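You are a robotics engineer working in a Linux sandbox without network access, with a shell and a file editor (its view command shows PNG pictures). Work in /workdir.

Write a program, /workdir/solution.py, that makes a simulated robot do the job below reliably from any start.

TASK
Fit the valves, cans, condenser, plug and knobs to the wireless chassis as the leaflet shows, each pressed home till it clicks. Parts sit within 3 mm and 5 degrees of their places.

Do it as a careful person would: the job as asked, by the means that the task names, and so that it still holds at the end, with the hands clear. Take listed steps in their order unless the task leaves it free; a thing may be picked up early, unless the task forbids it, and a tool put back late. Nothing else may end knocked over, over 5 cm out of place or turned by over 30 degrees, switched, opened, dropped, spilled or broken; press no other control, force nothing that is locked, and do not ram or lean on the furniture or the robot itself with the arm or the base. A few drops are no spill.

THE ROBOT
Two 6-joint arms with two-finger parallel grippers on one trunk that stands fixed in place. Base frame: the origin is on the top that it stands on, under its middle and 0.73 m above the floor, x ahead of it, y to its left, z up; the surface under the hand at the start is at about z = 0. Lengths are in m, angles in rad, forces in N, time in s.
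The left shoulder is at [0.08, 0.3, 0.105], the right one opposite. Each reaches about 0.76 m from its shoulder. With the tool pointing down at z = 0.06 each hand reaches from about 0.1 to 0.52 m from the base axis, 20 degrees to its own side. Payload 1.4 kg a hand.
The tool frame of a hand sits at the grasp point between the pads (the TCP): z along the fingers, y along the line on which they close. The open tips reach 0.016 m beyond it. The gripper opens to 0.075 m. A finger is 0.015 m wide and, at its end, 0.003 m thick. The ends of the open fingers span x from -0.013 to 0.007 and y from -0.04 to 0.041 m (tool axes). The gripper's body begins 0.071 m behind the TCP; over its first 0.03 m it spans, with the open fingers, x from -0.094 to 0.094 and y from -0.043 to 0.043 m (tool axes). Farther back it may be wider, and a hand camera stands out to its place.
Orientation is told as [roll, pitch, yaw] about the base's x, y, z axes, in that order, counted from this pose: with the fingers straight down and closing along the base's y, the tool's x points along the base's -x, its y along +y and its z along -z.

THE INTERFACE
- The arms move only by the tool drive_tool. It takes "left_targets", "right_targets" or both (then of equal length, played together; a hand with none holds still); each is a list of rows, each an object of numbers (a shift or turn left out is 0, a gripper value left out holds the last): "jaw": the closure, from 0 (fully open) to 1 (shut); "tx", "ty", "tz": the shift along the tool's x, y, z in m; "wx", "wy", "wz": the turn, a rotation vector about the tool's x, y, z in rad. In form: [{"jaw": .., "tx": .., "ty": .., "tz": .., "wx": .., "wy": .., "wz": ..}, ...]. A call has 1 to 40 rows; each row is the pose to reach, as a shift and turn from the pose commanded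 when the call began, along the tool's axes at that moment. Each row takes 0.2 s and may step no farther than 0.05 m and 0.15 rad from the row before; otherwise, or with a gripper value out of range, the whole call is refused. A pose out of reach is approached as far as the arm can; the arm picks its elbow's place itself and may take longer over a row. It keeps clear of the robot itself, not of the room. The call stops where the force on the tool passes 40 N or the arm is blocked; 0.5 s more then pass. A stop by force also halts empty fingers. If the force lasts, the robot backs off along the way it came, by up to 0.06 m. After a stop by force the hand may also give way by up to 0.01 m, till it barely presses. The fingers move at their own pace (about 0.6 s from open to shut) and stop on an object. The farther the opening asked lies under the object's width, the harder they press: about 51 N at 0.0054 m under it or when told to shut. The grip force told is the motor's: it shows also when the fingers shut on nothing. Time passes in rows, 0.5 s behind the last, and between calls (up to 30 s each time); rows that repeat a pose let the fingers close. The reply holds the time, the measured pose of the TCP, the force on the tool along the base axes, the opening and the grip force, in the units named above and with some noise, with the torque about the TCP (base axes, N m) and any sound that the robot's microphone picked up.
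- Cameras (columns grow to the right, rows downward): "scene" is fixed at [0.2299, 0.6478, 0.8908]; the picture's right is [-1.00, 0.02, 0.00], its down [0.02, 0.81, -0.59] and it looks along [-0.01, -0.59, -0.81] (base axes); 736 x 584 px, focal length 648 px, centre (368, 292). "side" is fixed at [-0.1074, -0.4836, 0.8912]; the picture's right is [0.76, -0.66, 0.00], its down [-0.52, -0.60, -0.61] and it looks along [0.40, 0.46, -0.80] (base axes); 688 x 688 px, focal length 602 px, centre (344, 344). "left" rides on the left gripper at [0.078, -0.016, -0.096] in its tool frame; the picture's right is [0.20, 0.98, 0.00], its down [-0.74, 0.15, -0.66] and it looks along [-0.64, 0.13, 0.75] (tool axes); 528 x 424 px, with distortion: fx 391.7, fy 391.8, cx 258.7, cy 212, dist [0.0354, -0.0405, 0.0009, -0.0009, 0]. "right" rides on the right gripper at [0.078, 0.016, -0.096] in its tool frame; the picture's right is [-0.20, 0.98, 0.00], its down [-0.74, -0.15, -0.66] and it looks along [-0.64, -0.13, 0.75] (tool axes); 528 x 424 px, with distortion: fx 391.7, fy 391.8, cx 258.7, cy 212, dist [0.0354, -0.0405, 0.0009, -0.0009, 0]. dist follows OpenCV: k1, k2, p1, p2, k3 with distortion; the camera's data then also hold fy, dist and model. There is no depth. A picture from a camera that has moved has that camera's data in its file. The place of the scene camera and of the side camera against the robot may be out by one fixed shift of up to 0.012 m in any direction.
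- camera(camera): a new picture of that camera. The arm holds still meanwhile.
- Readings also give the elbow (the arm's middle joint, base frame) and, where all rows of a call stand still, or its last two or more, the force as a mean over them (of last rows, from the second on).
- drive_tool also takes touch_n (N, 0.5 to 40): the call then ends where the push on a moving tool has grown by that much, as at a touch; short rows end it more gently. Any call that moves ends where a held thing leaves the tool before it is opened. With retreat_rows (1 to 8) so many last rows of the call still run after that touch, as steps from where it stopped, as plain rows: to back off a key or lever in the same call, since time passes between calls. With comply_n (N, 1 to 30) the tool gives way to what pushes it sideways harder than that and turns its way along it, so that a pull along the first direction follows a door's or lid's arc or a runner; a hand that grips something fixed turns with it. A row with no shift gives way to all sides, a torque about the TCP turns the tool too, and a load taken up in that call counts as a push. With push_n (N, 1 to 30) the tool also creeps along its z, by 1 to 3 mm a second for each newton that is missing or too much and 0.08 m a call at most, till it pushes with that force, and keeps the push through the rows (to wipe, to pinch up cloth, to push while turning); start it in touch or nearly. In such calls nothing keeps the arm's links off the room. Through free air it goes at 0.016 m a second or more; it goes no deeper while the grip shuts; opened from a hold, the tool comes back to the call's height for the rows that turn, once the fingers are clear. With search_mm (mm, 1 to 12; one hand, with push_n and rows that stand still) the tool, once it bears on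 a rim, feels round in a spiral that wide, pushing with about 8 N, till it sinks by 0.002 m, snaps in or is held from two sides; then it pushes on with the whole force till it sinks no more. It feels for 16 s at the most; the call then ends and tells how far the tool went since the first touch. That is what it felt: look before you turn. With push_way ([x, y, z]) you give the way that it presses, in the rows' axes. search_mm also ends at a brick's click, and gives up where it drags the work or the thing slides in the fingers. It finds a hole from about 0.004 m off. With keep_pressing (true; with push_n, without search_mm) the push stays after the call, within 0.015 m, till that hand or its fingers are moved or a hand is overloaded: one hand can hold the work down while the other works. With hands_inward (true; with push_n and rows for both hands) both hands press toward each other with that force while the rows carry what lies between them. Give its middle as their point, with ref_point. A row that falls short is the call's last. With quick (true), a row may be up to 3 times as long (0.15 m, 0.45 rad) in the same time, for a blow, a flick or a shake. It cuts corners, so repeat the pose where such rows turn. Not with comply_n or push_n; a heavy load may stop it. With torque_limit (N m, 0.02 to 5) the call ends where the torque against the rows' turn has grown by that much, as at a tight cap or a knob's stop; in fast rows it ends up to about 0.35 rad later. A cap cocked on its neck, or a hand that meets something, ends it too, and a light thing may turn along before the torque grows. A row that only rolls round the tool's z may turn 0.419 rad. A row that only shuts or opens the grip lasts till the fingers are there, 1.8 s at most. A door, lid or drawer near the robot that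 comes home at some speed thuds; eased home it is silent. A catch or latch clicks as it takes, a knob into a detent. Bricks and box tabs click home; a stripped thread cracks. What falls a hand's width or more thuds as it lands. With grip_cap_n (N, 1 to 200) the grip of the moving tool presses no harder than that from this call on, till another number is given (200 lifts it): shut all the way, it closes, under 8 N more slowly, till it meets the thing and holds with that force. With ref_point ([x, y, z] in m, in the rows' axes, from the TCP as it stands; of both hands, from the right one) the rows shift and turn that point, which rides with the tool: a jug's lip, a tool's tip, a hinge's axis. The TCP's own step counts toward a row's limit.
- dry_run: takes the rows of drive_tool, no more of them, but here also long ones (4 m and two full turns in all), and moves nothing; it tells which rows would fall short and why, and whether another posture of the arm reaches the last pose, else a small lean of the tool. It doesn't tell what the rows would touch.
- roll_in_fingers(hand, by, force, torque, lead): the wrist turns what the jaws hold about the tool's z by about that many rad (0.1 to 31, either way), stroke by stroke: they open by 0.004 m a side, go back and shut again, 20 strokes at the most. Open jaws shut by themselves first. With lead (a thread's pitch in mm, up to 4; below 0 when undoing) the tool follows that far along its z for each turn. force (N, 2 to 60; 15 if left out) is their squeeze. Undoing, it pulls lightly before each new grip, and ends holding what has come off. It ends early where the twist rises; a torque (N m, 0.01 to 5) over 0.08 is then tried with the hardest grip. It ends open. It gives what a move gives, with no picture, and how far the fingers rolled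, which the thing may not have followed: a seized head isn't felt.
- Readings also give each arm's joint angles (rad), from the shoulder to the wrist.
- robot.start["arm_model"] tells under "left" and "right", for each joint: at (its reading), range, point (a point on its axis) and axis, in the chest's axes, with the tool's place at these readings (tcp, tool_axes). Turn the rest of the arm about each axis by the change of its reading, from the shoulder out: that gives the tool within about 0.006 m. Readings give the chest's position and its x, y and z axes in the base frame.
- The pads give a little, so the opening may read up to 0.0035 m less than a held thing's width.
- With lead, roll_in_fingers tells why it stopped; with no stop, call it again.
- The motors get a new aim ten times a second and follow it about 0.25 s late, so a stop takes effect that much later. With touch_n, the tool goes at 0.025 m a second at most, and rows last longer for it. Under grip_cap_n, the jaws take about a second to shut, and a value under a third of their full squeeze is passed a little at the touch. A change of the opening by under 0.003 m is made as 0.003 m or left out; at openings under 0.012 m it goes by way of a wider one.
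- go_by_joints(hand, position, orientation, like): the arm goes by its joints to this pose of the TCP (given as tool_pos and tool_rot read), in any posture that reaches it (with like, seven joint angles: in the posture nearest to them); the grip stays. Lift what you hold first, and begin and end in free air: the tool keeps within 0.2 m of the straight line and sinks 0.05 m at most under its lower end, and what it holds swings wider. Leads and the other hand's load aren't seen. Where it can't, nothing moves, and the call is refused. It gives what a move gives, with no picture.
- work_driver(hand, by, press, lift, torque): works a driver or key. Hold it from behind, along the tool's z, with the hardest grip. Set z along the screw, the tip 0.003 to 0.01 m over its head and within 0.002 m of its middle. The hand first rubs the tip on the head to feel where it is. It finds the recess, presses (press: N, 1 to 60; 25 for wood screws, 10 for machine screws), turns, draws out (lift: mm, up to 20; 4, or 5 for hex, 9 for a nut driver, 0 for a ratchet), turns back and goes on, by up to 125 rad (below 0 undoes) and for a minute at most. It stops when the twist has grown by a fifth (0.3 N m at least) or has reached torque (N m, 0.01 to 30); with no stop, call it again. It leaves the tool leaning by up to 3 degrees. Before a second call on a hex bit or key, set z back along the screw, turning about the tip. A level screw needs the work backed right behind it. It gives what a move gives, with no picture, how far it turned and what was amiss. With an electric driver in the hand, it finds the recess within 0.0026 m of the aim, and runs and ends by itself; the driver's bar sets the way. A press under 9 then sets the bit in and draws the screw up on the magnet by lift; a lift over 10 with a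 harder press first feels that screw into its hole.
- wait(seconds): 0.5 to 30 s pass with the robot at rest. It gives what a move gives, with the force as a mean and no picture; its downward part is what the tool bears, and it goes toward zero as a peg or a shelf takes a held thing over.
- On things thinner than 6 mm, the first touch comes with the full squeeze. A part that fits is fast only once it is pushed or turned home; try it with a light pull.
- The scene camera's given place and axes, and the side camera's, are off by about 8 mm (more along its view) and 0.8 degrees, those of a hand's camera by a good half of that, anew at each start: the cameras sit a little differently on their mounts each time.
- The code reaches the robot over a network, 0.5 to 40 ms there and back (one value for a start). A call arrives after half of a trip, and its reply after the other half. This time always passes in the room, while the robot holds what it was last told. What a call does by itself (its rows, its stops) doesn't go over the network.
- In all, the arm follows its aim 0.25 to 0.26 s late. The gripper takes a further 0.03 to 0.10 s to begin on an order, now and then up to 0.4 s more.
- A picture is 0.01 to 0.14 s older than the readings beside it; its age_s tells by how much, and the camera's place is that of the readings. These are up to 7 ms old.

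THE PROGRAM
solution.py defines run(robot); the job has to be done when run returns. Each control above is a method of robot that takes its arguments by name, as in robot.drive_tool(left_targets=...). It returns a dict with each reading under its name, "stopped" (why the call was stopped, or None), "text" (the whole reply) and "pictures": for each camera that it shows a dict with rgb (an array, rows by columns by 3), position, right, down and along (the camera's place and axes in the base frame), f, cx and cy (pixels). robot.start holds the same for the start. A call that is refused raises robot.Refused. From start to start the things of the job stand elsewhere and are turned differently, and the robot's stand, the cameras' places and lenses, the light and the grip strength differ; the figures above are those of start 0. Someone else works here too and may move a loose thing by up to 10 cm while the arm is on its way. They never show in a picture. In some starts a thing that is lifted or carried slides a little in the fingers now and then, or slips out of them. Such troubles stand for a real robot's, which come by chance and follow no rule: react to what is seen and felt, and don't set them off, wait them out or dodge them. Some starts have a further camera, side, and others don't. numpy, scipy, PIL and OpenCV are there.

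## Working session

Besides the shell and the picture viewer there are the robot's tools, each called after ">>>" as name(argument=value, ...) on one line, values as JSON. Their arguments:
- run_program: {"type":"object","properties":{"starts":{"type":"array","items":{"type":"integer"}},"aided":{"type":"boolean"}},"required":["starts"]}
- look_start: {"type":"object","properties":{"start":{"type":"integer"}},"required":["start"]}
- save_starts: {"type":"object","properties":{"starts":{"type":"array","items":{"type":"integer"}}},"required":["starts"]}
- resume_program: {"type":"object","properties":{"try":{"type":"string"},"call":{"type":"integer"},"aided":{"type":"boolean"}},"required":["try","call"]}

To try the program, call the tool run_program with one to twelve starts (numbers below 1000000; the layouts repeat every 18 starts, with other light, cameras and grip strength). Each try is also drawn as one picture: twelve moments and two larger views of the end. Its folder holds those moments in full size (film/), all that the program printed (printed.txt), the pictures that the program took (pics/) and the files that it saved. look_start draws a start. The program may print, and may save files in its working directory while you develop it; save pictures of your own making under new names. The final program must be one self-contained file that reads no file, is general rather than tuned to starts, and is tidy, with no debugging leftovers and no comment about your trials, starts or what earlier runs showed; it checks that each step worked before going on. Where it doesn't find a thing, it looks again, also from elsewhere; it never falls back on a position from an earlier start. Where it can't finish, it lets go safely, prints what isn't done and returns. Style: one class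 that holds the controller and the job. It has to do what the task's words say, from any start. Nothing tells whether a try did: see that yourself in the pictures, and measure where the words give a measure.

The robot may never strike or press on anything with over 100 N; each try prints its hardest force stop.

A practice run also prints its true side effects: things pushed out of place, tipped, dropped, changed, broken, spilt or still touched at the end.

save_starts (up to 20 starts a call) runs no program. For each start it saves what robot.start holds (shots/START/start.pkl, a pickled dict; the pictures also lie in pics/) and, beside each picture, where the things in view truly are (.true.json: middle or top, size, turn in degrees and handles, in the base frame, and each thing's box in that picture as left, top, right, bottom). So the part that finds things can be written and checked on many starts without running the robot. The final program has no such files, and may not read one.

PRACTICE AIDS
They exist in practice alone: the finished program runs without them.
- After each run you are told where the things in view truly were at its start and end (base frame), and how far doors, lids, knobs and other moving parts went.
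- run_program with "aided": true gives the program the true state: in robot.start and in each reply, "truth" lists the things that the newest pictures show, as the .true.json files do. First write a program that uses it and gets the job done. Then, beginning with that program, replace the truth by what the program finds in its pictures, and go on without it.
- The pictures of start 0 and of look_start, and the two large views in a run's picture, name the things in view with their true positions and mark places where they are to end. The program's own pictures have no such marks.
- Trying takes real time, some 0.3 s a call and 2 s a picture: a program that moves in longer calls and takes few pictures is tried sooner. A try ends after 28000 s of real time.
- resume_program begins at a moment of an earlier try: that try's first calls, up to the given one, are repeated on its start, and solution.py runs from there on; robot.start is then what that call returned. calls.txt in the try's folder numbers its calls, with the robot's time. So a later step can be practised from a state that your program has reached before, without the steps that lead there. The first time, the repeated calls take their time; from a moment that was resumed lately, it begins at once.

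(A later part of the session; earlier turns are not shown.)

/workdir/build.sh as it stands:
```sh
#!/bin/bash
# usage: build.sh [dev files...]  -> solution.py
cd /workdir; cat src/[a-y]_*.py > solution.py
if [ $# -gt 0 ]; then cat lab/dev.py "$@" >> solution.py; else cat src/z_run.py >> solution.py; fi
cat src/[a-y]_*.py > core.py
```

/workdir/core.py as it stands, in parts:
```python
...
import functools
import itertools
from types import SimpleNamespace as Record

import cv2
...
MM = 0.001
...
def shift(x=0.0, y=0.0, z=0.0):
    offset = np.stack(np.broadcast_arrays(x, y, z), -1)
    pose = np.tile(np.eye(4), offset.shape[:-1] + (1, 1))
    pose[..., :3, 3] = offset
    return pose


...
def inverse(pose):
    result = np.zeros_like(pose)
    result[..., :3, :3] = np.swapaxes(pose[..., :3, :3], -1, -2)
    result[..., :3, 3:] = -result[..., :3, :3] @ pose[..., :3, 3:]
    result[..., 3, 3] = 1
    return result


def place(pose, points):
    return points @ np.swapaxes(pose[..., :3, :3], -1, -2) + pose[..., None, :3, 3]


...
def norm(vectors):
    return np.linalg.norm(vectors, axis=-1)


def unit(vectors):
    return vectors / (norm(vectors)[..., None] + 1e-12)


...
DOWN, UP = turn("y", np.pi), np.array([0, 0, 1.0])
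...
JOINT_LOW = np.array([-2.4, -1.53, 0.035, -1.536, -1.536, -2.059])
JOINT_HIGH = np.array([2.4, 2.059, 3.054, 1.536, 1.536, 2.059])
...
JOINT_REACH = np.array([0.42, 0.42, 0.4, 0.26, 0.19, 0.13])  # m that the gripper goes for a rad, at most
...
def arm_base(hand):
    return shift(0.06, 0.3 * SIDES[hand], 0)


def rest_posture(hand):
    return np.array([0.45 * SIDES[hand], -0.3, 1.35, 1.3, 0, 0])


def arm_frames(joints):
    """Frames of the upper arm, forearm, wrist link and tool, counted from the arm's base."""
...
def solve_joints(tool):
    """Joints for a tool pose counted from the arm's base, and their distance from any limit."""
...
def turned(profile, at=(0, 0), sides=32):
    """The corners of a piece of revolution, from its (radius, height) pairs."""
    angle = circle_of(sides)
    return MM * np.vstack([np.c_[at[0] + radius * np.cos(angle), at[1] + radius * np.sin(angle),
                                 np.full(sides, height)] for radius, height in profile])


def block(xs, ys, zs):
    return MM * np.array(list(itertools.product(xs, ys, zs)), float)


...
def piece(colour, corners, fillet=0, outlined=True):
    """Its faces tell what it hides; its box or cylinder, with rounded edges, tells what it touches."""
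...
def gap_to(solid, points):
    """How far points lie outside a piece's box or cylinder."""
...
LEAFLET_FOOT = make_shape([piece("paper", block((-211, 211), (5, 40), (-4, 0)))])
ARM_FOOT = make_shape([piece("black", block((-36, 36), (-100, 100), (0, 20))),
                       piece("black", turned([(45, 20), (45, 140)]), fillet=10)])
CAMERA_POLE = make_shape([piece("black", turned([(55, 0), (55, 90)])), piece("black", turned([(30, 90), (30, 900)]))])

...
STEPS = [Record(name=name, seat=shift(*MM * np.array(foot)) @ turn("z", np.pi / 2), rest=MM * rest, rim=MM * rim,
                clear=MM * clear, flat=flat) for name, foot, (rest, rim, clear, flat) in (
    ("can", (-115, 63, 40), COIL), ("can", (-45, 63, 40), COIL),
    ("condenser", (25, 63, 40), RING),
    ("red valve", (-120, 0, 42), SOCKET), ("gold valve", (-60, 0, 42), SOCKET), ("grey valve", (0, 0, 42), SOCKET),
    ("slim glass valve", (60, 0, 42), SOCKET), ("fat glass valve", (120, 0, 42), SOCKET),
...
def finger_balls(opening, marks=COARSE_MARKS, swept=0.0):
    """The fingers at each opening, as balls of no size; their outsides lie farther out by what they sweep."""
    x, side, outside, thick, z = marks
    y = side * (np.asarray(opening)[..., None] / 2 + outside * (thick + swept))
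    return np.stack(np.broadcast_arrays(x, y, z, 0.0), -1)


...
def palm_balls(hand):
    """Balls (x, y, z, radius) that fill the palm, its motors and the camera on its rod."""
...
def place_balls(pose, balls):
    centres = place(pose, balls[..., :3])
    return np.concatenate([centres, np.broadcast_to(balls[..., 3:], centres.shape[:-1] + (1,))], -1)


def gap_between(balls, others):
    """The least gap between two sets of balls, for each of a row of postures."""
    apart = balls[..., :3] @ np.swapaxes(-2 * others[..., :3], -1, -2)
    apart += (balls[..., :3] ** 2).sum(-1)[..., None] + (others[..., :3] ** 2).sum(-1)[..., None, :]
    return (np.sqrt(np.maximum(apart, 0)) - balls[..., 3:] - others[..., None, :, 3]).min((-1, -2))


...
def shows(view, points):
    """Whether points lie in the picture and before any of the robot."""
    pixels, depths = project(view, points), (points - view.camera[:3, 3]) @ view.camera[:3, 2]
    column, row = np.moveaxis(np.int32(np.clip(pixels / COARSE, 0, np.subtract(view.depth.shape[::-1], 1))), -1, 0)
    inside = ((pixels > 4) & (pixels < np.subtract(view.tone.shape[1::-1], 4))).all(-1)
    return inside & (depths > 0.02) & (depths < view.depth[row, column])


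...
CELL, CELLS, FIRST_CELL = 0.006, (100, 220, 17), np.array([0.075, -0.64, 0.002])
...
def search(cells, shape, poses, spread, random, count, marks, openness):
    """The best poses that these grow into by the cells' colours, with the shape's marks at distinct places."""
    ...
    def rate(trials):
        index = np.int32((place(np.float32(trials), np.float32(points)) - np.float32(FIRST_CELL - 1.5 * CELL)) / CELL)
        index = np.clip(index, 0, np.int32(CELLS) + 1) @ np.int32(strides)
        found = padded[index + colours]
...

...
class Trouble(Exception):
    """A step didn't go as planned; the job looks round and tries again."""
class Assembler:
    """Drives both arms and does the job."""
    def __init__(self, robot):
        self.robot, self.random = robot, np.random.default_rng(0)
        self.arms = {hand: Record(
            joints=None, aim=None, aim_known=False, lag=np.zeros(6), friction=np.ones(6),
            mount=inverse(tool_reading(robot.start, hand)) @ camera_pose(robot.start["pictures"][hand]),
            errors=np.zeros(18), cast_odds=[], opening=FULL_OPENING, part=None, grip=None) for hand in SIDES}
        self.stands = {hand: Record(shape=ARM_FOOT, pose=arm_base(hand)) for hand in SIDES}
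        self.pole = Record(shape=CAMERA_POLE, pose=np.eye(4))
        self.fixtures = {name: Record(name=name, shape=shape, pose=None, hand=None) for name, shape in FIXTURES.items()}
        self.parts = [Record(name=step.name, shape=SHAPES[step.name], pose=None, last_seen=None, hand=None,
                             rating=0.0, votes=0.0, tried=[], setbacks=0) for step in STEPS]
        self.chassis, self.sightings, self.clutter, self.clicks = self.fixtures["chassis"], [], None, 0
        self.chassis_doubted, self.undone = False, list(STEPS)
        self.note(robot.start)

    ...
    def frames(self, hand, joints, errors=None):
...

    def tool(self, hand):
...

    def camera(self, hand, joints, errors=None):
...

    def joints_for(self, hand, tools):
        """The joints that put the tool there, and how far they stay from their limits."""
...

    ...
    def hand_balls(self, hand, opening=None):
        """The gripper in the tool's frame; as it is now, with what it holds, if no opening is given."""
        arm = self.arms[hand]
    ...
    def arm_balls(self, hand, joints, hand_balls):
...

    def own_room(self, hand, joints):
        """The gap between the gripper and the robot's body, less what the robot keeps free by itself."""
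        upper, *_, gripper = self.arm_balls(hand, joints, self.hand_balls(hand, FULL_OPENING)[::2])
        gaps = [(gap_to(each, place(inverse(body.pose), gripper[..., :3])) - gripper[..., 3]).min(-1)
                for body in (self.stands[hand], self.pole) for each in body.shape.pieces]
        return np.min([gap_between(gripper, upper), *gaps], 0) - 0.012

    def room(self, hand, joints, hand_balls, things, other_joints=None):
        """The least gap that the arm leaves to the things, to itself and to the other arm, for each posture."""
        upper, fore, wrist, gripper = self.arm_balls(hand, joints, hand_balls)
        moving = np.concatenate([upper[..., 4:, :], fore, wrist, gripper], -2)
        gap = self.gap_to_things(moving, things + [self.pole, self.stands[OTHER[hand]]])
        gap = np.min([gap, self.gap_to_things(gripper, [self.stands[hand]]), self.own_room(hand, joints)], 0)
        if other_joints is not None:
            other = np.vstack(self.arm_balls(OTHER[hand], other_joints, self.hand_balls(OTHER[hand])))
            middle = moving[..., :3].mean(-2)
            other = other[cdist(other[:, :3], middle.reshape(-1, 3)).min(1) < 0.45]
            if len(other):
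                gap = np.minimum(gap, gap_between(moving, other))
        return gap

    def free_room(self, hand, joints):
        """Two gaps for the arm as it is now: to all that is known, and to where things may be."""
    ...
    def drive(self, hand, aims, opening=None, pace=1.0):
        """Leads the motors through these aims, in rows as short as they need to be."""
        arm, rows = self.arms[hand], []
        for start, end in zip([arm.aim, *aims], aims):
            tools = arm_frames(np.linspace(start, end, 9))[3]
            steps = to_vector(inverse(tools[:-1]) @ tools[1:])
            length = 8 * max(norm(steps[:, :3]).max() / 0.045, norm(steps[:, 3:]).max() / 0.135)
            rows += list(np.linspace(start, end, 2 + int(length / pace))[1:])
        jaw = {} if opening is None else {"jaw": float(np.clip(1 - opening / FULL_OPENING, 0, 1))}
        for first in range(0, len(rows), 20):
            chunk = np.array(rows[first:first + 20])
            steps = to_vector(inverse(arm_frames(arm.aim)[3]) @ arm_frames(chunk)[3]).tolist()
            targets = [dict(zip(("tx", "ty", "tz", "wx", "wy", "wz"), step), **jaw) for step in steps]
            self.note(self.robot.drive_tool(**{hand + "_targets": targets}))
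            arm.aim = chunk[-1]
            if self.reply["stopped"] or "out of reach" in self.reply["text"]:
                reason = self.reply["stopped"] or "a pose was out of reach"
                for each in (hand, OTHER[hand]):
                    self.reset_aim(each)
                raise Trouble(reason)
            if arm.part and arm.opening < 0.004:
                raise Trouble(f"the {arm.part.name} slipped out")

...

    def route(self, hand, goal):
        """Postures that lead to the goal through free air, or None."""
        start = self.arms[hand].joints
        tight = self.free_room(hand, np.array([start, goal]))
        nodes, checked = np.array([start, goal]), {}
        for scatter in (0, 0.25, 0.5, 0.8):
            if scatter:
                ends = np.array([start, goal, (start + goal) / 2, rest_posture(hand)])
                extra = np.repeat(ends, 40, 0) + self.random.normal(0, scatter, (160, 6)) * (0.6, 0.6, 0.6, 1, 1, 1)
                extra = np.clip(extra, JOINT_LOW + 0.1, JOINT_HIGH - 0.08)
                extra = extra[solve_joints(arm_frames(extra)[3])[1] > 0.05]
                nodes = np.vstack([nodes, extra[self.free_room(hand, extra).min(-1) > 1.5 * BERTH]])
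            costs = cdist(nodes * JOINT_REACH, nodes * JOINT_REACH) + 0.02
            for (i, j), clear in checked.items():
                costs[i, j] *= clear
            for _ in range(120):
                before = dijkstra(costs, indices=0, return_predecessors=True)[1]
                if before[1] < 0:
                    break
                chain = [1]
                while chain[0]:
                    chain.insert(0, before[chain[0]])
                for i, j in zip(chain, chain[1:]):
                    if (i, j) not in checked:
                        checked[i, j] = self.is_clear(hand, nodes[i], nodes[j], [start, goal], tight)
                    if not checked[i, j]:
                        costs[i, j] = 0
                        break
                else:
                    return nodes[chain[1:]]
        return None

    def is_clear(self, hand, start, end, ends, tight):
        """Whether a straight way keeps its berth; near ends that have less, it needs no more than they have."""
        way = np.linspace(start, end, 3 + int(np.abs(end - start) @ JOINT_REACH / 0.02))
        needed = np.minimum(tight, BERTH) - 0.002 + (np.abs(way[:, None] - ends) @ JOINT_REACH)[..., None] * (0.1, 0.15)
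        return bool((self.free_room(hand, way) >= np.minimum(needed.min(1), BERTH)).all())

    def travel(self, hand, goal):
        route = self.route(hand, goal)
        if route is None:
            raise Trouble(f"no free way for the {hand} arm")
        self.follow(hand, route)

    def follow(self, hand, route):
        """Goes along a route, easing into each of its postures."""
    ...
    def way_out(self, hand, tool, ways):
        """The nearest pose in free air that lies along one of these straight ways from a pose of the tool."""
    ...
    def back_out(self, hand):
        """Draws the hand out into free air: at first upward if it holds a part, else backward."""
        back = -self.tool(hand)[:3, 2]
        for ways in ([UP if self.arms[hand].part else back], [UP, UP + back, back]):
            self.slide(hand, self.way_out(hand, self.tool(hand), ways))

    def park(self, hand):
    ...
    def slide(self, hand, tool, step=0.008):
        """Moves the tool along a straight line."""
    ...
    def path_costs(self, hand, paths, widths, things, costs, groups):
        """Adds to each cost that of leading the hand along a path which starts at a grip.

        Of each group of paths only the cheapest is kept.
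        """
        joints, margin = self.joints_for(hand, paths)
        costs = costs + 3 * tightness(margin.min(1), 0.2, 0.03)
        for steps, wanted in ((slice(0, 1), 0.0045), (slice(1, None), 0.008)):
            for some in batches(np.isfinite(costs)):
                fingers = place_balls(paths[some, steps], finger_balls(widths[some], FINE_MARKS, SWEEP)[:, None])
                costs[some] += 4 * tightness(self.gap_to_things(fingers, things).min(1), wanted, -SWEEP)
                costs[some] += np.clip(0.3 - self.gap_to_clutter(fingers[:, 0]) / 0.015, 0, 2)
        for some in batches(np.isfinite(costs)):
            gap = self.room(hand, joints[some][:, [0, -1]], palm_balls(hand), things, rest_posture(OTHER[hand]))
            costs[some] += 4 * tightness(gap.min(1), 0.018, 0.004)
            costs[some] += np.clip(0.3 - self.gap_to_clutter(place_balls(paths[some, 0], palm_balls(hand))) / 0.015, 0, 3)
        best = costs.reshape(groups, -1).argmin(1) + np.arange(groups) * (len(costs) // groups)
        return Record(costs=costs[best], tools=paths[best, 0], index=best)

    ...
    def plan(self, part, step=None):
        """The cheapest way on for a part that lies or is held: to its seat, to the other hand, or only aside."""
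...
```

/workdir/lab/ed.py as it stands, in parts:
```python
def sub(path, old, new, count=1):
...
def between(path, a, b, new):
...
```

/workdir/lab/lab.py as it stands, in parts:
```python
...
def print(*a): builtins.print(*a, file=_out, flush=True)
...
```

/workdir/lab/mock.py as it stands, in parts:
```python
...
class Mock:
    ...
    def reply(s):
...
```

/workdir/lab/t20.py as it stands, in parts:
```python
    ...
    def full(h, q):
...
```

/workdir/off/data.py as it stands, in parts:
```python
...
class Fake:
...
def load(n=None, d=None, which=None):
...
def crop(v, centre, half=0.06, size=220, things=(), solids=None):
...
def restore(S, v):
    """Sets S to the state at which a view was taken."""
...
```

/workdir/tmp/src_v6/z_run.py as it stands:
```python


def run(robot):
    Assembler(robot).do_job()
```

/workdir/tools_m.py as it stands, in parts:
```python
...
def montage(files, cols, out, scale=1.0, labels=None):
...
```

```bash
cd /workdir/off && cat > dry2.py <<'EOF'
from data import *
out = pickle.load(open('/workdir/tmp/dry.pkl', 'rb'))
S = Assembler(Fake(0))
rowsout = []
for h, op, rows, k, w in out:
    if 'body' not in w or op < 0.07: continue
    q = rows[k - 1]; F = S.frames(h, q)
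    balls = np.vstack([finger_balls(op), palm_balls(h)])
    upper, fore, wrist, g = S.arm_balls(h, q, balls)
    d = cdist(g[:, :3], upper[:, :3]) - g[:, 3:] - upper[:, 3]
    i, j = np.unravel_index(d.argmin(), d.shape)
    c = [(d.min(), 'up', i, place(inverse(F[0]), g[i:i + 1, :3])[0])]
    for n, each in enumerate(ARM_FOOT.pieces):
        L = place(inverse(S.stands[h].pose), g[:, :3]); e = gap_to(each, L) - g[:, 3]; c.append((e.min(), 'stand%d' % n, e.argmin(), L[e.argmin()]))
    e = np.min([gap_to(each, g[:, :3]) for each in CAMERA_POLE.pieces], 0) - g[:, 3]; c.append((e.min(), 'pole', e.argmin(), g[e.argmin(), :3]))
    m = min(c, key=lambda x: x[0])
    wl = min(gap_between(wrist, upper), min((gap_to(each, place(inverse(S.stands[h].pose), wrist[:, :3])) - wrist[:, 3]).min() for each in ARM_FOOT.pieces))
    step = norm(place(arm_frames(rows[k])[3], balls[m[2]:m[2] + 1, :3]) - place(arm_frames(q)[3], balls[m[2]:m[2] + 1, :3]))[0]
    rowsout.append((m[1], 1000 * m[0], h[0], k, np.round(1000 * balls[m[2]]), np.round(1000 * m[3]), round(1000 * wl), round(1000 * step, 1), q.round(2)))
for r in sorted(rowsout, key=lambda r: (r[0], -r[1])):
    if r[1] > 11: print(r[0], '%.0f' % r[1], *r[2:])
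EOF
OMP_NUM_THREADS=1 python3 dry2.py
```

```text
pole 25 l 16 [-93.  38. -56.   0.] [ 52.  17. 218.] 210 2.3 [-1.34 -0.45  2.24  0.87 -0.27  1.47]
pole 15 l 20 [  86.  -17. -106.   21.] [ 82. -39.  46.] 231 2.5 [-1.53  0.39  1.89  0.12  0.32  0.05]
pole 12 l 26 [-82. -20. -98.  16.] [56. 60. 97.] 186 3.4 [-1.71 -0.09  2.42  0.73  0.91  0.87]
stand0 37 r 9 [-82.  20. -98.  16.] [ 88.  56. -11.] 70 3.1 [ 0.83  0.34  2.73  0.58 -0.9  -1.34]
stand0 37 l 9 [-93. -64. -56.   0.] [  54. -125.  -21.] 123 3.1 [-1.46  0.1   2.62  0.56  0.87  1.23]
stand0 30 l 25 [  86.  -17. -106.   21.] [ 54. -85.  67.] 124 3.4 [-0.49 -0.76  2.79  0.27 -0.39 -0.08]
stand0 28 r 31 [  86.   17. -106.   21.] [ 52. -90.  66.] 96 3.9 [-0.3  -0.96  2.81  0.63  0.26 -0.88]
stand0 27 l 23 [  86.  -17. -106.   21.] [  9. -95.  68.] 143 3.3 [-1.05 -0.32  2.55  0.9   0.69 -0.75]
stand0 24 l 28 [  86.  -17. -106.   21.] [52. 88. 62.] 131 2.9 [ 1.05 -0.76  2.75  0.32 -0.42  0.33]
stand0 22 l 16 [  86.  -17. -106.   21.] [ 58. -82.  57.] 154 2.7 [-0.79 -0.2   2.5   0.91  0.91 -0.8 ]
stand0 22 l 12 [  86.  -17. -106.   21.] [ 47. -89.  62.] 164 4.8 [-0.69  0.15  2.39  1.08  0.74 -0.84]
stand0 21 r 18 [  86.   17. -106.   21.] [42. 86. 62.] 154 2.5 [ 0.82  0.13  2.38  1.19 -0.89  0.99]
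stand0 21 l 30 [  86.  -17. -106.   21.] [ 50. -96.  60.] 87 3.5 [-0.53 -1.02  2.78  0.82  0.62 -0.91]
stand0 18 l 23 [-93. -64. -56.   0.] [53. 22. -5.] 42 2.6 [-0.89  0.1   2.86  0.67  0.96  1.33]
stand0 17 r 19 [-32. -48. -18.   0.] [52. 97. 25.] 91 2.5 [ 0.34 -0.54  2.76  0.85  0.51  1.36]
stand0 16 l 23 [  86.  -17. -106.   21.] [ 53. -95.  53.] 96 2.4 [-0.81 -0.8   2.7   0.97  0.93 -1.18]
stand0 15 l 16 [  86.  -17. -106.   21.] [ 60. -70.  47.] 146 4.6 [-0.79 -0.18  2.54  0.9   1.   -0.83]
stand0 14 l 23 [  86.  -17. -106.   21.] [  25. -117.   51.] 114 2.0 [-0.86 -0.51  2.65  0.91  0.69 -1.11]
stand0 14 l 20 [ 7. 44.  0.  0.] [  49. -104.   23.] 101 4.4 [ 0.29  0.17  2.71  0.87 -0.76 -0.69]
stand0 14 l 22 [-93.  64. -56.   0.] [ 48. -92.  27.] 81 1.7 [-0.82 -0.85  2.88  0.56 -0.52 -1.83]
stand1 30 l 12 [-93. -64. -56.   0.] [45. 59. 50.] 119 3.5 [ 0.46 -0.17  2.61  0.98  0.72  1.53]
stand1 23 l 22 [ 4. 40. 16.  0.] [50. 46. 44.] 152 1.9 [ 0.88 -0.09  2.35  1.33  0.18 -1.44]
stand1 18 l 26 [  6.  31. -73.  15.] [ 75.  -7. 146.] 100 3.3 [ 0.99 -1.19  2.63  1.14 -0.72 -0.67]
stand1 15 r 33 [ -44.    0. -155.   32.] [ 51.  50. 174.] 66 5.2 [ 0.77 -1.32  2.88  0.76  0.03  0.62]
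stand1 13 r 22 [-17.  44.   0.   0.] [ 51. -29.  57.] 151 2.8 [ 0.06  0.4   2.34  1.39 -0.22 -0.92]
stand1 13 r 26 [ -4. -40.  16.   0.] [42. 41. 43.] 149 2.7 [-0.12  0.32  2.37  1.32  0.24  0.82]
stand1 13 l 24 [  86.  -17. -106.   21.] [ 58. -53.  47.] 142 3.7 [-1.01 -0.26  2.66  0.52  0.96 -0.26]
stand1 12 l 34 [  45.  -11. -112.    9.] [ 48.  45. 118.] 70 4.5 [-0.57 -1.33  2.88  0.72  0.88  0.51]
stand1 12 l 22 [-93.  64. -56.   0.] [57. -5. 80.] 78 4.6 [ 0.95 -0.23  2.63  1.41 -0.98 -0.95]
up 40 r 8 [-20.  64. -56.   0.] [ 73. -26.   3.] 158 1.7 [ 1.43 -0.23  2.35  1.26 -0.26 -1.16]
up 31 r 13 [-93.  64. -56.   0.] [ 42. -54.  -9.] 127 3.4 [ 0.67 -0.12  2.48  1.28 -0.91 -1.47]
up 30 l 14 [ 17.  64. -56.   0.] [68.  4. 26.] 168 1.9 [ 0.64  0.07  2.25  1.38  0.35 -1.23]
up 29 r 21 [ -44.    0. -130.   32.] [ 91.  -9. -37.] 85 3.5 [ 1.09 -1.02  2.77  0.89 -0.25 -1.46]
up 27 r 14 [-93.  64. -56.   0.] [ 56. -19. -25.] 117 3.3 [ 1.21  0.08  2.42  1.42 -0.76 -0.92]
up 26 l 30 [  86.  -17. -106.   21.] [ 18.  11. -82.] 120 3.8 [-1.24 -0.94  2.72  0.61  1.01 -0.48]
up 26 r 16 [-56.  64. -56.   0.] [ 50. -30. -26.] 128 2.0 [ 1.24 -0.14  2.5   1.2  -0.58 -1.16]
up 25 l 15 [  86.  -17. -106.   21.] [ 75.  -3. -38.] 173 4.7 [-1.28 -0.06  2.43  0.88  0.9  -0.53]
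up 23 r 22 [-20. -64. -56.   0.] [ 36.  27. -41.] 121 2.6 [-0.91 -0.34  2.59  1.04  0.26  1.19]
up 23 r 26 [  86.   17. -106.   21.] [ 22. -20. -77.] 128 4.1 [ 1.26 -0.79  2.76  0.34 -0.28 -0.16]
up 23 l 22 [-20. -64. -56.   0.] [57. 19.  7.] 144 2.3 [0.12 0.08 2.38 1.33 0.37 0.87]
up 23 l 24 [-12.  31. -73.  15.] [ 41. -42. -48.] 95 4.1 [ 0.65 -1.22  2.71  0.96 -0.34 -1.03]
up 22 l 26 [ -44.    0. -130.   32.] [ 85. -30. -17.] 72 2.2 [-0.07 -0.47  2.77  1.05 -0.96 -0.84]
up 21 l 30 [  6.  31. -73.  15.] [  8.  -0. -74.] 77 4.1 [-1.19 -1.19  2.81  0.85  0.34 -1.15]
up 18 r 26 [  86.   17. -106.   21.] [45. 62. 64.] 148 3.2 [ 0.88 -0.23  2.35  1.37 -0.26  0.53]
up 18 r 16 [-93.  64. -56.   0.] [ 34. -27. -35.] 116 3.9 [ 1.03 -0.1   2.53  1.27 -0.76 -1.2 ]
up 17 l 25 [-20. -64. -56.   0.] [ 18.  32. -41.] 105 3.4 [-0.25 -0.61  2.65  1.04  0.32  1.16]
up 17 l 19 [-56.  64. -56.   0.] [ 27. -10. -47.] 109 3.8 [ 0.99 -1.17  2.62  1.06 -0.29 -1.41]
up 17 r 19 [-93. -64. -56.   0.] [ 28.  -3. -47.] 115 4.0 [-0.09 -1.    2.58  1.12  0.43  1.48]
up 17 l 26 [  86.  -17. -106.   21.] [ 30.   2. -69.] 133 4.4 [-0.93 -0.62  2.65  0.69  0.92 -0.48]
up 16 r 20 [-93.  64. -56.   0.] [ 30. -36. -27.] 120 2.8 [ 0.74 -0.24  2.54  1.18 -0.71 -1.59]
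up 15 l 21 [ 17. -64. -56.   0.] [ 19. -37. -33.] 111 4.2 [ 1.   -0.5   2.57  1.19 -0.82  1.6 ]
up 14 r 19 [ 17. -64. -56.   0.] [ 18.  41. -27.] 118 4.6 [-0.84 -0.42  2.59  1.07  0.59  0.52]
up 12 l 23 [-56.  64. -56.   0.] [ 38. -18. -28.] 115 4.4 [-0.13 -1.04  2.53  1.26 -0.55 -0.96]
up 12 r 19 [ 17. -64. -56.   0.] [ 19. -46.  -3.] 116 3.6 [ 0.7  -0.36  2.53  1.28 -0.82  1.41]
up 12 l 22 [ 17.  64. -56.   0.] [ 41. -18. -23.] 136 2.9 [ 0.46 -0.45  2.46  1.22  0.32 -1.49]
up 12 r 27 [ 17.  64. -56.   0.] [ 21. -45.  33.] 122 3.7 [ 0.22 -0.03  2.46  1.41 -0.65 -0.49]
up 11 l 17 [-93.  64. -56.   0.] [ 32. -18. -33.] 110 5.4 [ 0.83 -0.42  2.51  1.37 -0.74 -1.  ]
```

```bash
cd /workdir/off && cat > dry3.py <<'EOF'
from data import *
out = pickle.load(open('/workdir/tmp/dry.pkl', 'rb'))
S = Assembler(Fake(0))
P, U, Q, ST = [], [], [], []
for h, op, rows, k, w in out:
    if 'body' not in w or k < 9: continue
    q = (rows[k - 1] + rows[k]) / 2; F = S.frames(h, q)
    balls = np.vstack([finger_balls(op), palm_balls(h)])
    g = place_balls(F[3], balls); P.append(g); U.append(place_balls(inverse(F[0]), g)); ST.append(place_balls(inverse(S.stands[h].pose), g)); Q.append(q)
P, U, ST = map(np.array, (P, U, ST)); print(P.shape)
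def box(c, half, fil, pts, rnd=False): return gap_to(Record(centre=MM * np.array(c), half=MM * np.array(half), round=rnd, fillet=fil * MM), pts[..., :3]) - pts[..., 3]
def model(p):
    hx, hy, hz, f, r, zt, ru, pr, pz, pr2, x0, r3, z3 = p
    up = np.hypot(np.hypot(U[..., 0], U[..., 1]), np.maximum(np.maximum(-U[..., 2], U[..., 2] - 0.24), 0)) - U[..., 3] - ru * MM
    g = [box((x0, 0, 0), (hx, hy, hz), f, ST), box((0, 0, 0), (r, r, zt), 10, ST, True), up, box((0, 0, 0), (pr, pr, pz), 0, P, True), box((0, 0, 0), (pr2, pr2, 900), 0, P, True),
         box((0, 0, 0), (r3, r3, z3), 10, ST, True)]
    return 1000 * np.array(g).min(-1)
p0 = np.array([45, 110, 50, 25, 50, 140, 40, 45, 90, 15, 0, 58, 70.])
r = least_squares(lambda p: np.r_[model(p).min(0), 0.1 * (p - p0)], p0, loss='soft_l1', f_scale=4)
print(r.x.round(1)); G = model(r.x)
for j in range(len(G)):
    s = G[j, G.argmin(0) == j]
    if len(s): print(j, len(s), np.percentile(s, [0, 5, 25, 50, 75, 95, 100]).round(1))
print(np.percentile(G.min(0), [0, 5, 25, 50, 75, 90, 95, 99, 100]).round(1))
EOF
OMP_NUM_THREADS=1 python3 dry3.py
```

```text
(434, 97, 4)
[ 38.7  93.4  48.    0.9  50.3 134.8  37.4  46.8  92.2   7.3  -2.   49.5  76.3]
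0 75 [-52.8 -14.4  -4.    0.5   2.6  10.4  35. ]
1 118 [-31.  -13.9  -4.5   0.4   3.8  11.1  24.7]
2 199 [-15.2 -11.9  -4.2   0.2   3.4   9.8  31.1]
3 27 [-18.1 -14.9  -8.2  -2.2   4.2  15.3  22. ]
4 15 [-10.1  -9.2  -7.4   0.4   5.4  31.2  46.4]
[-52.8 -12.4  -4.4   0.4   3.6   8.   10.8  24.   46.4]
```

```bash
cd /workdir && cp -r src tmp/src_v7 && python3 - <<'EOF'
import sys; sys.path.insert(0,'/workdir/lab')
from ed import *
sub('a_', 'import itertools\n', 'import itertools\nimport re\n')
sub('a_', 'block((-36, 36), (-100, 100), (0, 20))),\n                       piece("black", turned([(45, 20), (45, 140)]), fillet=10)])',
    'block((-36, 36), (-100, 100), (0, 45)), fillet=10),\n                       piece("black", turned([(47, 0), (47, 138)]), fillet=10)])')
sub('a_', 'turned([(55, 0), (55, 90)])), piece("black", turned([(30, 90), (30, 900)]))', 'turned([(52, 0), (52, 92)])), piece("black", turned([(24, 92), (24, 900)]))')
sub('c_', 'errors=np.zeros(18), cast_odds=[], opening', 'errors=np.zeros(18), cast_odds=[], barred=[], opening')
between('c_', '    def own_room(self, hand, joints):', '    def room(self', '''    def own_room(self, hand, joints):
        """The gap between the gripper and the robot's body, less what the robot keeps free, or to a posture that it shuns."""
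        upper, *_, gripper = self.arm_balls(hand, joints, self.hand_balls(hand, 0.06))
        gaps = [(gap_to(each, place(inverse(body.pose), gripper[..., :3])) - gripper[..., 3]).min(-1)
                for body in (self.stands[hand], self.pole) for each in body.shape.pieces]
        gaps += [norm((joints - barred) * JOINT_REACH) for barred in self.arms[hand].barred]
        return np.min([gap_between(gripper, upper[..., :4, :]), *gaps], 0) - 0.005

''')
sub('c_', '''            if self.reply["stopped"] or "out of reach" in self.reply["text"]:
                reason = self.reply["stopped"] or "a pose was out of reach"
''', '''            short = re.search(r"out of reach.*?row (\\d+)", self.reply["text"])
            if short:
                arm.barred.append(chunk[min(int(short[1]), len(chunk)) - 1])
            if self.reply["stopped"] or "out of reach" in self.reply["text"]:
                reason = self.reply["stopped"] or "a pose was out of reach"
''')
sub('c_', 'def route(self, hand, goal):\n        """Postures that lead to the goal through free air, or None."""', 'def route(self, hand, goal, widening=(0.1, 0.15)):\n        """Postures that lead to the goal through free air, or None. From tight ends the gaps must widen at that rate."""')
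sub('c_', 'self.is_clear(hand, nodes[i], nodes[j], [start, goal], tight)', 'self.is_clear(hand, nodes[i], nodes[j], [start, goal], tight, widening)')
sub('c_', 'def is_clear(self, hand, start, end, ends, tight):', 'def is_clear(self, hand, start, end, ends, tight, widening):')
sub('c_', '[..., None] * (0.1, 0.15)\n', '[..., None] * widening\n')
sub('c_', '''        route = self.route(hand, goal)
        if route is None:
            raise Trouble(f"no free way for the {hand} arm")
        self.follow(hand, route)
''', '''        for widening in ((0.1, 0.15), (0.04, 0.04)):
            route = self.route(hand, goal, widening)
            if route is not None:
                self.follow(hand, route)
                return
        raise Trouble(f"no free way for the {hand} arm")
''')
sub('c_', '''        back = -self.tool(hand)[:3, 2]
        for ways in ([UP if self.arms[hand].part else back], [UP, UP + back, back]):
            self.slide(hand, self.way_out(hand, self.tool(hand), ways))
''', '''        back, out = -self.tool(hand)[:3, 2], unit((self.tool(hand) - arm_base(hand))[:3, 3] * (1, 1, 0))
        for ways in ([UP if self.arms[hand].part else back], [UP, UP + back, back, UP + out, 0.3 * UP + out]):
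            self.slide(hand, self.way_out(hand, self.tool(hand), ways))
''')
sub('e_', 'joints[some][:, [0, -1]]', 'joints[some][:, [0, -2, -1]]')
EOF
./build.sh; sed -n 225,252p runs/029_start18/out.txt | cut -c1-200
```

```text
 666.6   681 c246    see v92 condenser rating 0.94 n 218 moved [0.1 0.2 0.1 mm | 0.3 -0.2 0.0 deg] tilt 0.1 ('T', [-6, -3, 1], 0)
 666.6   681 c246    STANCE condenser held [0.1 0.2 0.1 mm | 0.1 -0.5 0.0 deg] tilt 0.5 ('TRUE', [0.0, 0.0, 0.0], 0, 0.04, 329)
 668.3   682 c247    jaws right 48.2 -> 48.7 0.0
 668.3   682 c247    FINAL condenser ('TRUE', [0.0, 0.0, 0.0], 0, 0.04, 329)
 668.3   682 c247    BACK_OUT right
 671.1   684 c248  WORK_ON red valve
 671.1   684 c248   INSPECT red valve
 694.6   700 c254    accept red valve rating 0.94 [0.1442 0.3455 0.0161] tilt 89 votes 0.0 moved 1.2
 694.6   707 c254   plan red valve left pass cost 4.4 (70, 11) w 25.8 (30, 62)
 694.6   707 c254   PICK red valve
 694.6   707 c254    TAKE left red valve
 702.7   712 c255     jaws left 35.8 -> 35.7 0.0
 708.2   715 c257     see v97 red valve rating 0.96 n 151 moved [-0.2 1.1 1.0 mm | 0.9 -1.7 0.0 deg] tilt 87.3 ('T', [1, 1, 0], 90)
 709.4   716 c258     settle [-1.7 -1.2 -2.5 mm | 0.2 1.8 -0.5 deg] -> [-1.4 -0.0 -0.2 mm | 0.3 -0.0 -0.2 deg] 1
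 712.0   718 c260     settle [-0.9 0.3 -1.4 mm | 0.1 -0.3 0.1 deg] -> [-0.9 0.2 -0.3 mm | -0.3 0.4 0.1 deg] 1
 712.0   718 c260     see v98 red valve rating 0.95 n 148 moved [-1.0 -0.3 -1.2 mm | -0.6 1.9 0.0 deg] tilt 89.2 ('T', [0, 0, 1], 90)
 712.0   718 c260     settle [-1.2 0.2 1.7 mm | -0.3 -1.6 0.2 deg] -> [-1.2 0.2 1.7 mm | -0.3 -1.6 0.2 deg] 0
 713.7   719 c261     settle [-0.5 0.0 -0.7 mm | -0.1 -0.2 0.3 deg] -> [-0.5 0.0 -0.7 mm | -0.1 -0.2 0.3 deg] 0
 715.2   721 c262     settle [-0.6 0.2 -1.0 mm | 0.2 -0.1 0.1 deg] -> [-0.6 0.2 -1.0 mm | 0.2 -0.1 0.1 deg] 0
 716.7   722 c263     jaws left 0.0 -> 25.5 51.2
  !! 718.2 ["left hand out of reach, approached as far as the arm can: row 5 (row 5: the arm would meet the robot's body; short by 0.005 m and 0.0 rad)"]
 719.7   726 c267  TROUBLE Trouble('a pose was out of reach') drive:1032 < slide:1187 < pick:1779 < work_on:2010
 719.7   726 c267  RECOVER
 722.0   729 c269   BACK_OUT right
 722.7   729 c270   BACK_OUT left
  !! 723.4 ["left hand out of reach, approached as far as the arm can: row 1 (row 1: the arm would meet the robot's body; short by 0.004 m and 0.0 rad)"]
 724.9   732 c273  TROUBLE Trouble('a pose was out of reach') drive:1032 < slide:1187 < back_out:1124 < recover:2030
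 724.9   732 c273  WORK_ON red valve
```

```bash
cd /workdir/off && cat > dry4.py <<'EOF'
from data import *
import time
out = pickle.load(open('/workdir/tmp/dry.pkl', 'rb'))
S = Assembler(Fake(0)); G = []; Z = []
for h, op, rows, k, w in out:
    if 'body' not in w or k < 9: continue
    G.append(S.own_room(h, rows[k - 1]))
    upper, *_, g = S.arm_balls(h, rows[k - 1], S.hand_balls(h, 0.06)); d = (cdist(g[:, :3], upper[:, :3]) - g[:, 3:] - upper[:, 3]).min(0)
    if d.min() < 0.015: Z.append(d.argmin())
print(np.percentile(1000 * np.array(G), [0, 5, 25, 50, 75, 90, 95, 99, 100]).round(1), np.bincount(Z))
S, V = load(d='/workdir/runs/029_start18', which=[97, 98, 99, 100]); S.clutter = np.full(CELLS, 0.1)
restore(S, V[0]); part = [p for p in S.parts if p.name == 'red valve'][0]
t = time.time(); P = S.plan(part, STEPS[3]); print('plan', P.hand, P.cost, time.time() - t, P.tool[:3].round(3))
q = S.joints_for('left', shift(z=np.arange(0, 0.08, 0.01)) @ P.tool); print(q[1].round(2), 1000 * S.own_room('left', q[0]))
for v in V[2:]:
    restore(S, v); print(v.index, v.rec['time'], v.rec['grips'].keys())
restore(S, V[1]); part = [p for p in S.parts if p.name == 'red valve'][0]; arm = S.arms['left']
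arm.joints = S.L['log'][262][0]['left'][1]; arm.part = part; part.hand = 'left'; arm.grip = inverse(part.pose) @ S.tool('left'); arm.opening = 0.0255
arm.joints = S.L['log'][272][0]['left'][1]; part.pose = S.tool('left') @ inverse(arm.grip)
print(S.free_room('left', arm.joints) * 1000, S.own_room('left', arm.joints))
back, o = -S.tool('left')[:3, 2], unit((S.tool('left') - arm_base('left'))[:3, 3] * (1, 1, 0))
for ways in ([UP], [UP, UP + back, back, UP + o, 0.3 * UP + o]):
    T = S.way_out('left', S.tool('left'), ways); print((T - S.tool('left'))[:3, 3], S.free_room('left', S.joints_for('left', T)[0]))
for wd in ((0.1, 0.15), (0.04, 0.04)):
    t = time.time(); print(S.route('left', rest_posture('left'), wd), time.time() - t)
EOF
OMP_NUM_THREADS=1 python3 dry4.py
```

```text
[-31.5 -17.8  -8.3  -3.2   1.5   9.8  12.9  23.5  43.3] [157  64  41  27]
plan left 5.58113360695773 6.4266581535339355 [[-0.518 -0.746 -0.419  0.145]
 [-0.579  0.666 -0.47   0.346]
 [ 0.63  -0.002 -0.777  0.019]]
[ 0.28  0.24  0.2   0.15  0.11  0.07  0.03 -0.01] [ 9.1056  9.6097  9.1211  8.2437  8.534   9.9969 12.5795 16.1843]
[-1.2272 13.628 ] -0.0012272227641466097
[0.   0.   0.02] [0.0004 0.0161]
[0.04   0.0141 0.0424] [0.035  0.0254]
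None 2.601625919342041
None 2.772646427154541
```

```bash
cd /workdir/off && cat >> dry4.py <<'EOF'
print('----', arm.joints, S.free_room('left', rest_posture('left')))
rng = np.random.default_rng(0)
ex = np.clip(arm.joints + rng.normal(0, 0.25, (200, 6)) * (0.6, 0.6, 0.6, 1, 1, 1), JOINT_LOW + 0.1, JOINT_HIGH - 0.08)
fr = S.free_room('left', ex); print((fr.min(-1) > 0.03).sum(), (fr[:, 0] > 0.03).sum(), (fr[:, 1] > 0.03).sum())
ends = np.array([arm.joints, rest_posture('left')]); tight = S.free_room('left', ends)
print([S.is_clear('left', arm.joints, e, ends, tight, (0.04, 0.04)) for e in ex[fr.min(-1) > 0.03]])
print(1000 * S.free_room('left', np.linspace(*ends, 20)).T)
EOF
OMP_NUM_THREADS=1 python3 dry4.py | sed -n '/----/,$p'
```

```text
---- [ 0.4242 -0.1437  2.4075  1.3268  0.0651 -0.4806] [0.035  0.2302]
9 22 20
[False, False, False, False, False, False, False, False, False]
[[ -1.2272  14.1011  27.6145  32.7712  35.      35.      35.      35.      35.      35.      35.      35.      35.      35.      35.      35.      35.      35.      35.      35.    ]
 [ 13.628    0.8561   3.0577   9.7414  17.2589  28.2626  40.4257  53.701   66.0743  79.3449  95.6319 112.8012 122.5769 134.2649 147.7936 162.948  179.4711 197.0865 215.5667 230.1715]]
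```

```bash
cd /workdir && python3 - <<'EOF'
import sys; sys.path.insert(0,'/workdir/lab')
from ed import *
sub('c_', '''                extra = np.clip(extra, JOINT_LOW + 0.1, JOINT_HIGH - 0.08)
''', '''                rises = shift(*scatter * self.random.uniform((-0.3, -0.3, 0), 0.3, (40, 3)).T)
                extra = np.vstack([extra, solve_joints(rises @ arm_frames(np.repeat(ends[:2], 20, 0))[3])[0]])
                extra = np.clip(extra, JOINT_LOW + 0.1, JOINT_HIGH - 0.08)
''')
EOF
./build.sh; cd off; OMP_NUM_THREADS=1 python3 dry4.py | sed -n '/----/q;p' | tail -8; cd ..; grep -n "DROPPING\|TROUBLE\|SEEK\|LOSE\|accept can" runs/029_start25/out.txt | cut -c1-150 | head -40
```

```text
 [ 0.63  -0.002 -0.777  0.019]]
[ 0.28  0.24  0.2   0.15  0.11  0.07  0.03 -0.01] [ 9.1056  9.6097  9.1211  8.2437  8.534   9.9969 12.5795 16.1843]
[-1.2272 13.628 ] -0.0012272227641466097
[0.   0.   0.02] [0.0004 0.0161]
[0.04   0.0141 0.0424] [0.035  0.0254]
None 3.621877670288086
[[ 1.0647 -0.1547  2.1166  1.456   0.5134 -1.4804]
 [ 0.45   -0.3     1.35    1.3     0.      0.    ]] 2.6048548221588135
14: 218.7   239 c65    accept can rating 0.88 [ 0.4143 -0.1871  0.0287] tilt 89 votes 4.0 
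15: 218.7   239 c65    accept can rating 0.88 [ 0.4121 -0.335   0.0292] tilt 91 votes 3.7 
17: 218.7   248 c65   accept can rating 0.88 [ 0.4141 -0.1867  0.0287] tilt 89 votes 8.0 moved 0.4
18: 218.7   249 c65   accept can rating 0.89 [ 0.4114 -0.3344  0.0293] tilt 91 votes 7.4 moved 1.0
32: 271.6   290 c71    accept can rating 0.89 [ 0.414  -0.1868  0.029 ] tilt 89 votes 8.8 moved 0.4
49: 304.5   331 c83    DROPPING can [ 0.254  -0.0198  0.1644]
51: 307.8   333 c85  TROUBLE Trouble('the can slipped out') drive:1034 < set_jaws:1190 < set_jaws:2152 < _travel:2211 < pass_on:1787 < work_on:2018
54: 310.8   335 c88   LOSE can right
59: 329.3   348 c93    accept can rating 0.89 [ 0.4118 -0.3337  0.029 ] tilt 90 votes 7.8 moved 0.8
62: 329.3   348 c93   SEEK can
64: 392.2   393 c111     accept can rating 0.87 [ 0.5051 -0.0839  0.0237] tilt 79 votes 0.0 
67: 406.9   403 c114    accept can rating 0.88 [ 0.4103 -0.334   0.0291] tilt 90 votes 8.2 moved 1.6
142: 527.7   545 c172    accept can rating 0.75 [ 0.5065 -0.0834  0.0229] tilt 99 votes 0.3 moved 1.8
152: 573.0   584 c187    LOSE can None
153: 573.0   584 c187   SEEK can
161: 928.6   856 c279    LOSE condenser None
173: 928.6   868 c279  TROUBLE Trouble("the can wasn't found") seek:1508 < work_on:2005
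179: 944.4   877 c283   SEEK can
190:1124.4  1028 c335  TROUBLE Trouble("the can wasn't found") seek:1508 < work_on:2005
195:1135.6  1035 c338   SEEK can
205:1318.6  1184 c389  TROUBLE Trouble("the can wasn't found") seek:1508 < work_on:2005
210:1330.0  1191 c392   SEEK can
220:1529.2  1352 c449  TROUBLE Trouble("the can wasn't found") seek:1508 < work_on:2005
225:1541.6  1359 c452   SEEK can
237:1734.5  1510 c508  TROUBLE Trouble("the can wasn't found") seek:1508 < work_on:2005
242:1745.0  1516 c511   SEEK can
252:1930.4  1667 c565  TROUBLE Trouble("the can wasn't found") seek:1508 < work_on:2005
257:1941.4  1673 c568   SEEK can
268:2106.1  1810 c616  TROUBLE Trouble("the can wasn't found") seek:1508 < work_on:2005
273:2118.7  1817 c619   SEEK can
282:2308.6  1974 c671  TROUBLE Trouble("the can wasn't found") seek:1508 < work_on:2005
287:2319.1  1981 c674   SEEK can
296:2527.1  2139 c730  TROUBLE Trouble("the can wasn't found") seek:1508 < work_on:2005
301:2537.5  2145 c733   SEEK can
310:2721.9  2283 c784  TROUBLE Trouble("the can wasn't found") seek:1508 < work_on:2005
315:2732.2  2288 c787   SEEK can
327:2912.1  2428 c839  TROUBLE Trouble("the can wasn't found") seek:1508 < work_on:2005
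332:2927.0  2438 c842   SEEK can
344:3128.4  2595 c897  TROUBLE Trouble("the can wasn't found") seek:1508 < work_on:2005
349:3138.8  2601 c900   SEEK can
```

```bash
cd /workdir && sed -n 138,175p runs/029_start25/out.txt | cut -c1-170; grep -n "accept can" runs/029_start25/out.txt | tail -4 | cut -c1-150; cat off/cu.py | head -30
```

```text
 504.0   529 c165    FINAL can ('TRUE', [0.4, -0.2, 0.0], 0, 0.04, 68)
 504.0   529 c165    BACK_OUT left
 506.8   530 c166  WORK_ON can
 506.8   530 c166   INSPECT can
 527.7   545 c172    accept can rating 0.75 [ 0.5065 -0.0834  0.0229] tilt 99 votes 0.3 moved 1.8
 527.7   551 c172   plan can right pass cost 17.0 (80, 9) w 38.0 (30, 52)
 527.7   551 c172   CLEAR_WAY can
 527.7   553 c172    ROLL_CLEAR can
 537.3   559 c173     jaws right 1.0 -> 0.0 43.2
 542.6   563 c175     see v77 can rating 0.65 n 118 moved [0.8 -8.1 -0.0 mm | 6.1 0.8 0.0 deg] tilt 98.3 ('T', [79, -41, -42], 0)
 545.5   565 c177     settle [-1.0 -1.0 1.2 mm | 0.1 -0.1 0.0 deg] -> [0.6 0.1 -0.2 mm | -0.1 0.2 0.4 deg] 1
 556.4   572 c182     BACK_OUT right
 556.4   572 c182  WORK_ON can
 556.4   572 c182   INSPECT can
 573.0   584 c187    LOSE can None
 573.0   584 c187   SEEK can
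 625.6   620 c201    FIND_PARTS
 715.6   693 c223    accept gold valve rating 0.89 [0.4124 0.232  0.053 ] tilt 0 votes 0.0 moved 1.1
 715.6   693 c223    accept fat glass valve rating 0.88 [0.2315 0.2505 0.0301] tilt 91 votes 0.0 moved 1.0
 715.6   693 c223    accept brown knob rating 0.88 [ 0.2135 -0.2635  0.0154] tilt 28 votes 0.0 moved 1.1
 715.6   694 c223    accept cream knob rating 0.94 [ 0.2989 -0.1936  0.02  ] tilt 0 votes 0.0 moved 0.7
 715.6   694 c223    accept brown knob rating 0.87 [ 0.2592 -0.3087  0.0202] tilt 1 votes 0.0 moved 0.6
 715.6   694 c223    FIND_PARTS
 928.6   856 c279    LOSE condenser None
 928.6   856 c279    accept red valve rating 0.92 [0.3563 0.3124 0.0262] tilt 89 votes 0.0 moved 1.2
 928.6   856 c279    accept gold valve rating 0.91 [0.4123 0.2313 0.053 ] tilt 0 votes 0.0 moved 0.8
 928.6   856 c279    accept grey valve rating 0.89 [0.4127 0.3146 0.0441] tilt 0 votes 0.0 moved 0.8
 928.6   857 c279    accept slim glass valve rating 0.94 [0.3042 0.2143 0.0247] tilt 91 votes 0.0 moved 0.5
 928.6   857 c279    accept fat glass valve rating 0.92 [0.2308 0.2491 0.0301] tilt 89 votes 0.0 moved 1.6
 928.6   857 c279    accept plug rating 0.93 [ 0.3675 -0.3421  0.017 ] tilt 91 votes 0.0 moved 1.9
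 928.6   858 c279    accept brown knob rating 0.90 [ 0.2134 -0.2634  0.0152] tilt 29 votes 0.0 moved 0.2
 928.6   858 c279    accept cream knob rating 0.94 [ 0.2989 -0.1934  0.0201] tilt 0 votes 0.0 moved 0.2
 928.6   859 c279    accept brown knob rating 0.88 [ 0.2589 -0.3081  0.0202] tilt 1 votes 0.0 moved 0.6
 928.6   859 c279    FIND_PARTS
 928.6   863 c279     accept condenser rating 0.89 [ 0.5271 -0.3641  0.0152] tilt 90 votes 0.0 
 928.6   868 c279  TROUBLE Trouble("the can wasn't found") seek:1508 < work_on:2005
 928.6   868 c279  RECOVER
 942.3   876 c281   BACK_OUT left
67: 406.9   403 c114    accept can rating 0.88 [ 0.4103 -0.334   0.0291] tilt 90 votes 8.2 moved 1.6
142: 527.7   545 c172    accept can rating 0.75 [ 0.5065 -0.0834  0.0229] tilt 99 votes 0.3 moved 1.8
590:4127.8  3468 c1246     accept can rating 0.87 [0.2445 0.0163 0.0591] tilt 90 votes 0.7 
1572:6028.5  5761 c2082    accept can rating 0.88 [0.2483 0.0175 0.0591] tilt 90 votes 1.3 moved 3.9
from data import *
a=sys.argv; d=sorted(glob.glob(f'/workdir/runs/{a[1]}*'))[-1]; vs=[int(x) for x in a[2].split(',')]
S,V=load(d=d,which=vs); ims=[]
for w in V:
    restore(S,w); name,g,seen=w.rec['seen'][int(a[4]) if len(a)>4 else 0]; sh=SHAPES[name]
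    ims.append(crop(w,(seen@shift(z=sh.length/2))[:3,3],0.012+sh.length/2,480,[Record(shape=sh,pose=seen)]))
montage(ims,int(a[3]) if len(a)>3 else 4,'/workdir/tmp/m.png',1,vs)
```

```bash
cd /workdir/off && cat > fv.py <<'EOF'
from data import *
# usage: fv.py RUN x,y,z first last : crops of the views that show a point
d = sorted(glob.glob(f'/workdir/runs/{sys.argv[1]}*'))[-1]; at = np.array([float(x) for x in sys.argv[2].split(',')])
S, V = load(d=d, which=range(int(sys.argv[3]), int(sys.argv[4]))); ims = []; names = []
for v in V:
    restore(S, v)
    if shows(v, at) and norm(at - v.camera[:3, 3]) < 0.42: ims.append(crop(v, at, float(sys.argv[5]) if len(sys.argv) > 5 else 0.07, 260)); names.append(v.index)
montage(ims[:15], 5, '/workdir/tmp/' + (sys.argv[6] if len(sys.argv) > 6 else 'm') + '.png', 1, names[:15]); print(names)
EOF
OMP_NUM_THREADS=1 python3 fv.py 029_start25 0.5051,-0.0839,0.0237 44 80 0.07 m; OMP_NUM_THREADS=1 python3 fv.py 029_start25 0.2445,0.0163,0.0591 44 110 0.07 m2
```

```text
[44, 45, 46, 68, 69, 70, 71, 72, 73, 74, 75, 76, 77, 78]
[50, 51, 52, 53, 54, 57, 88, 91, 94, 102]
```

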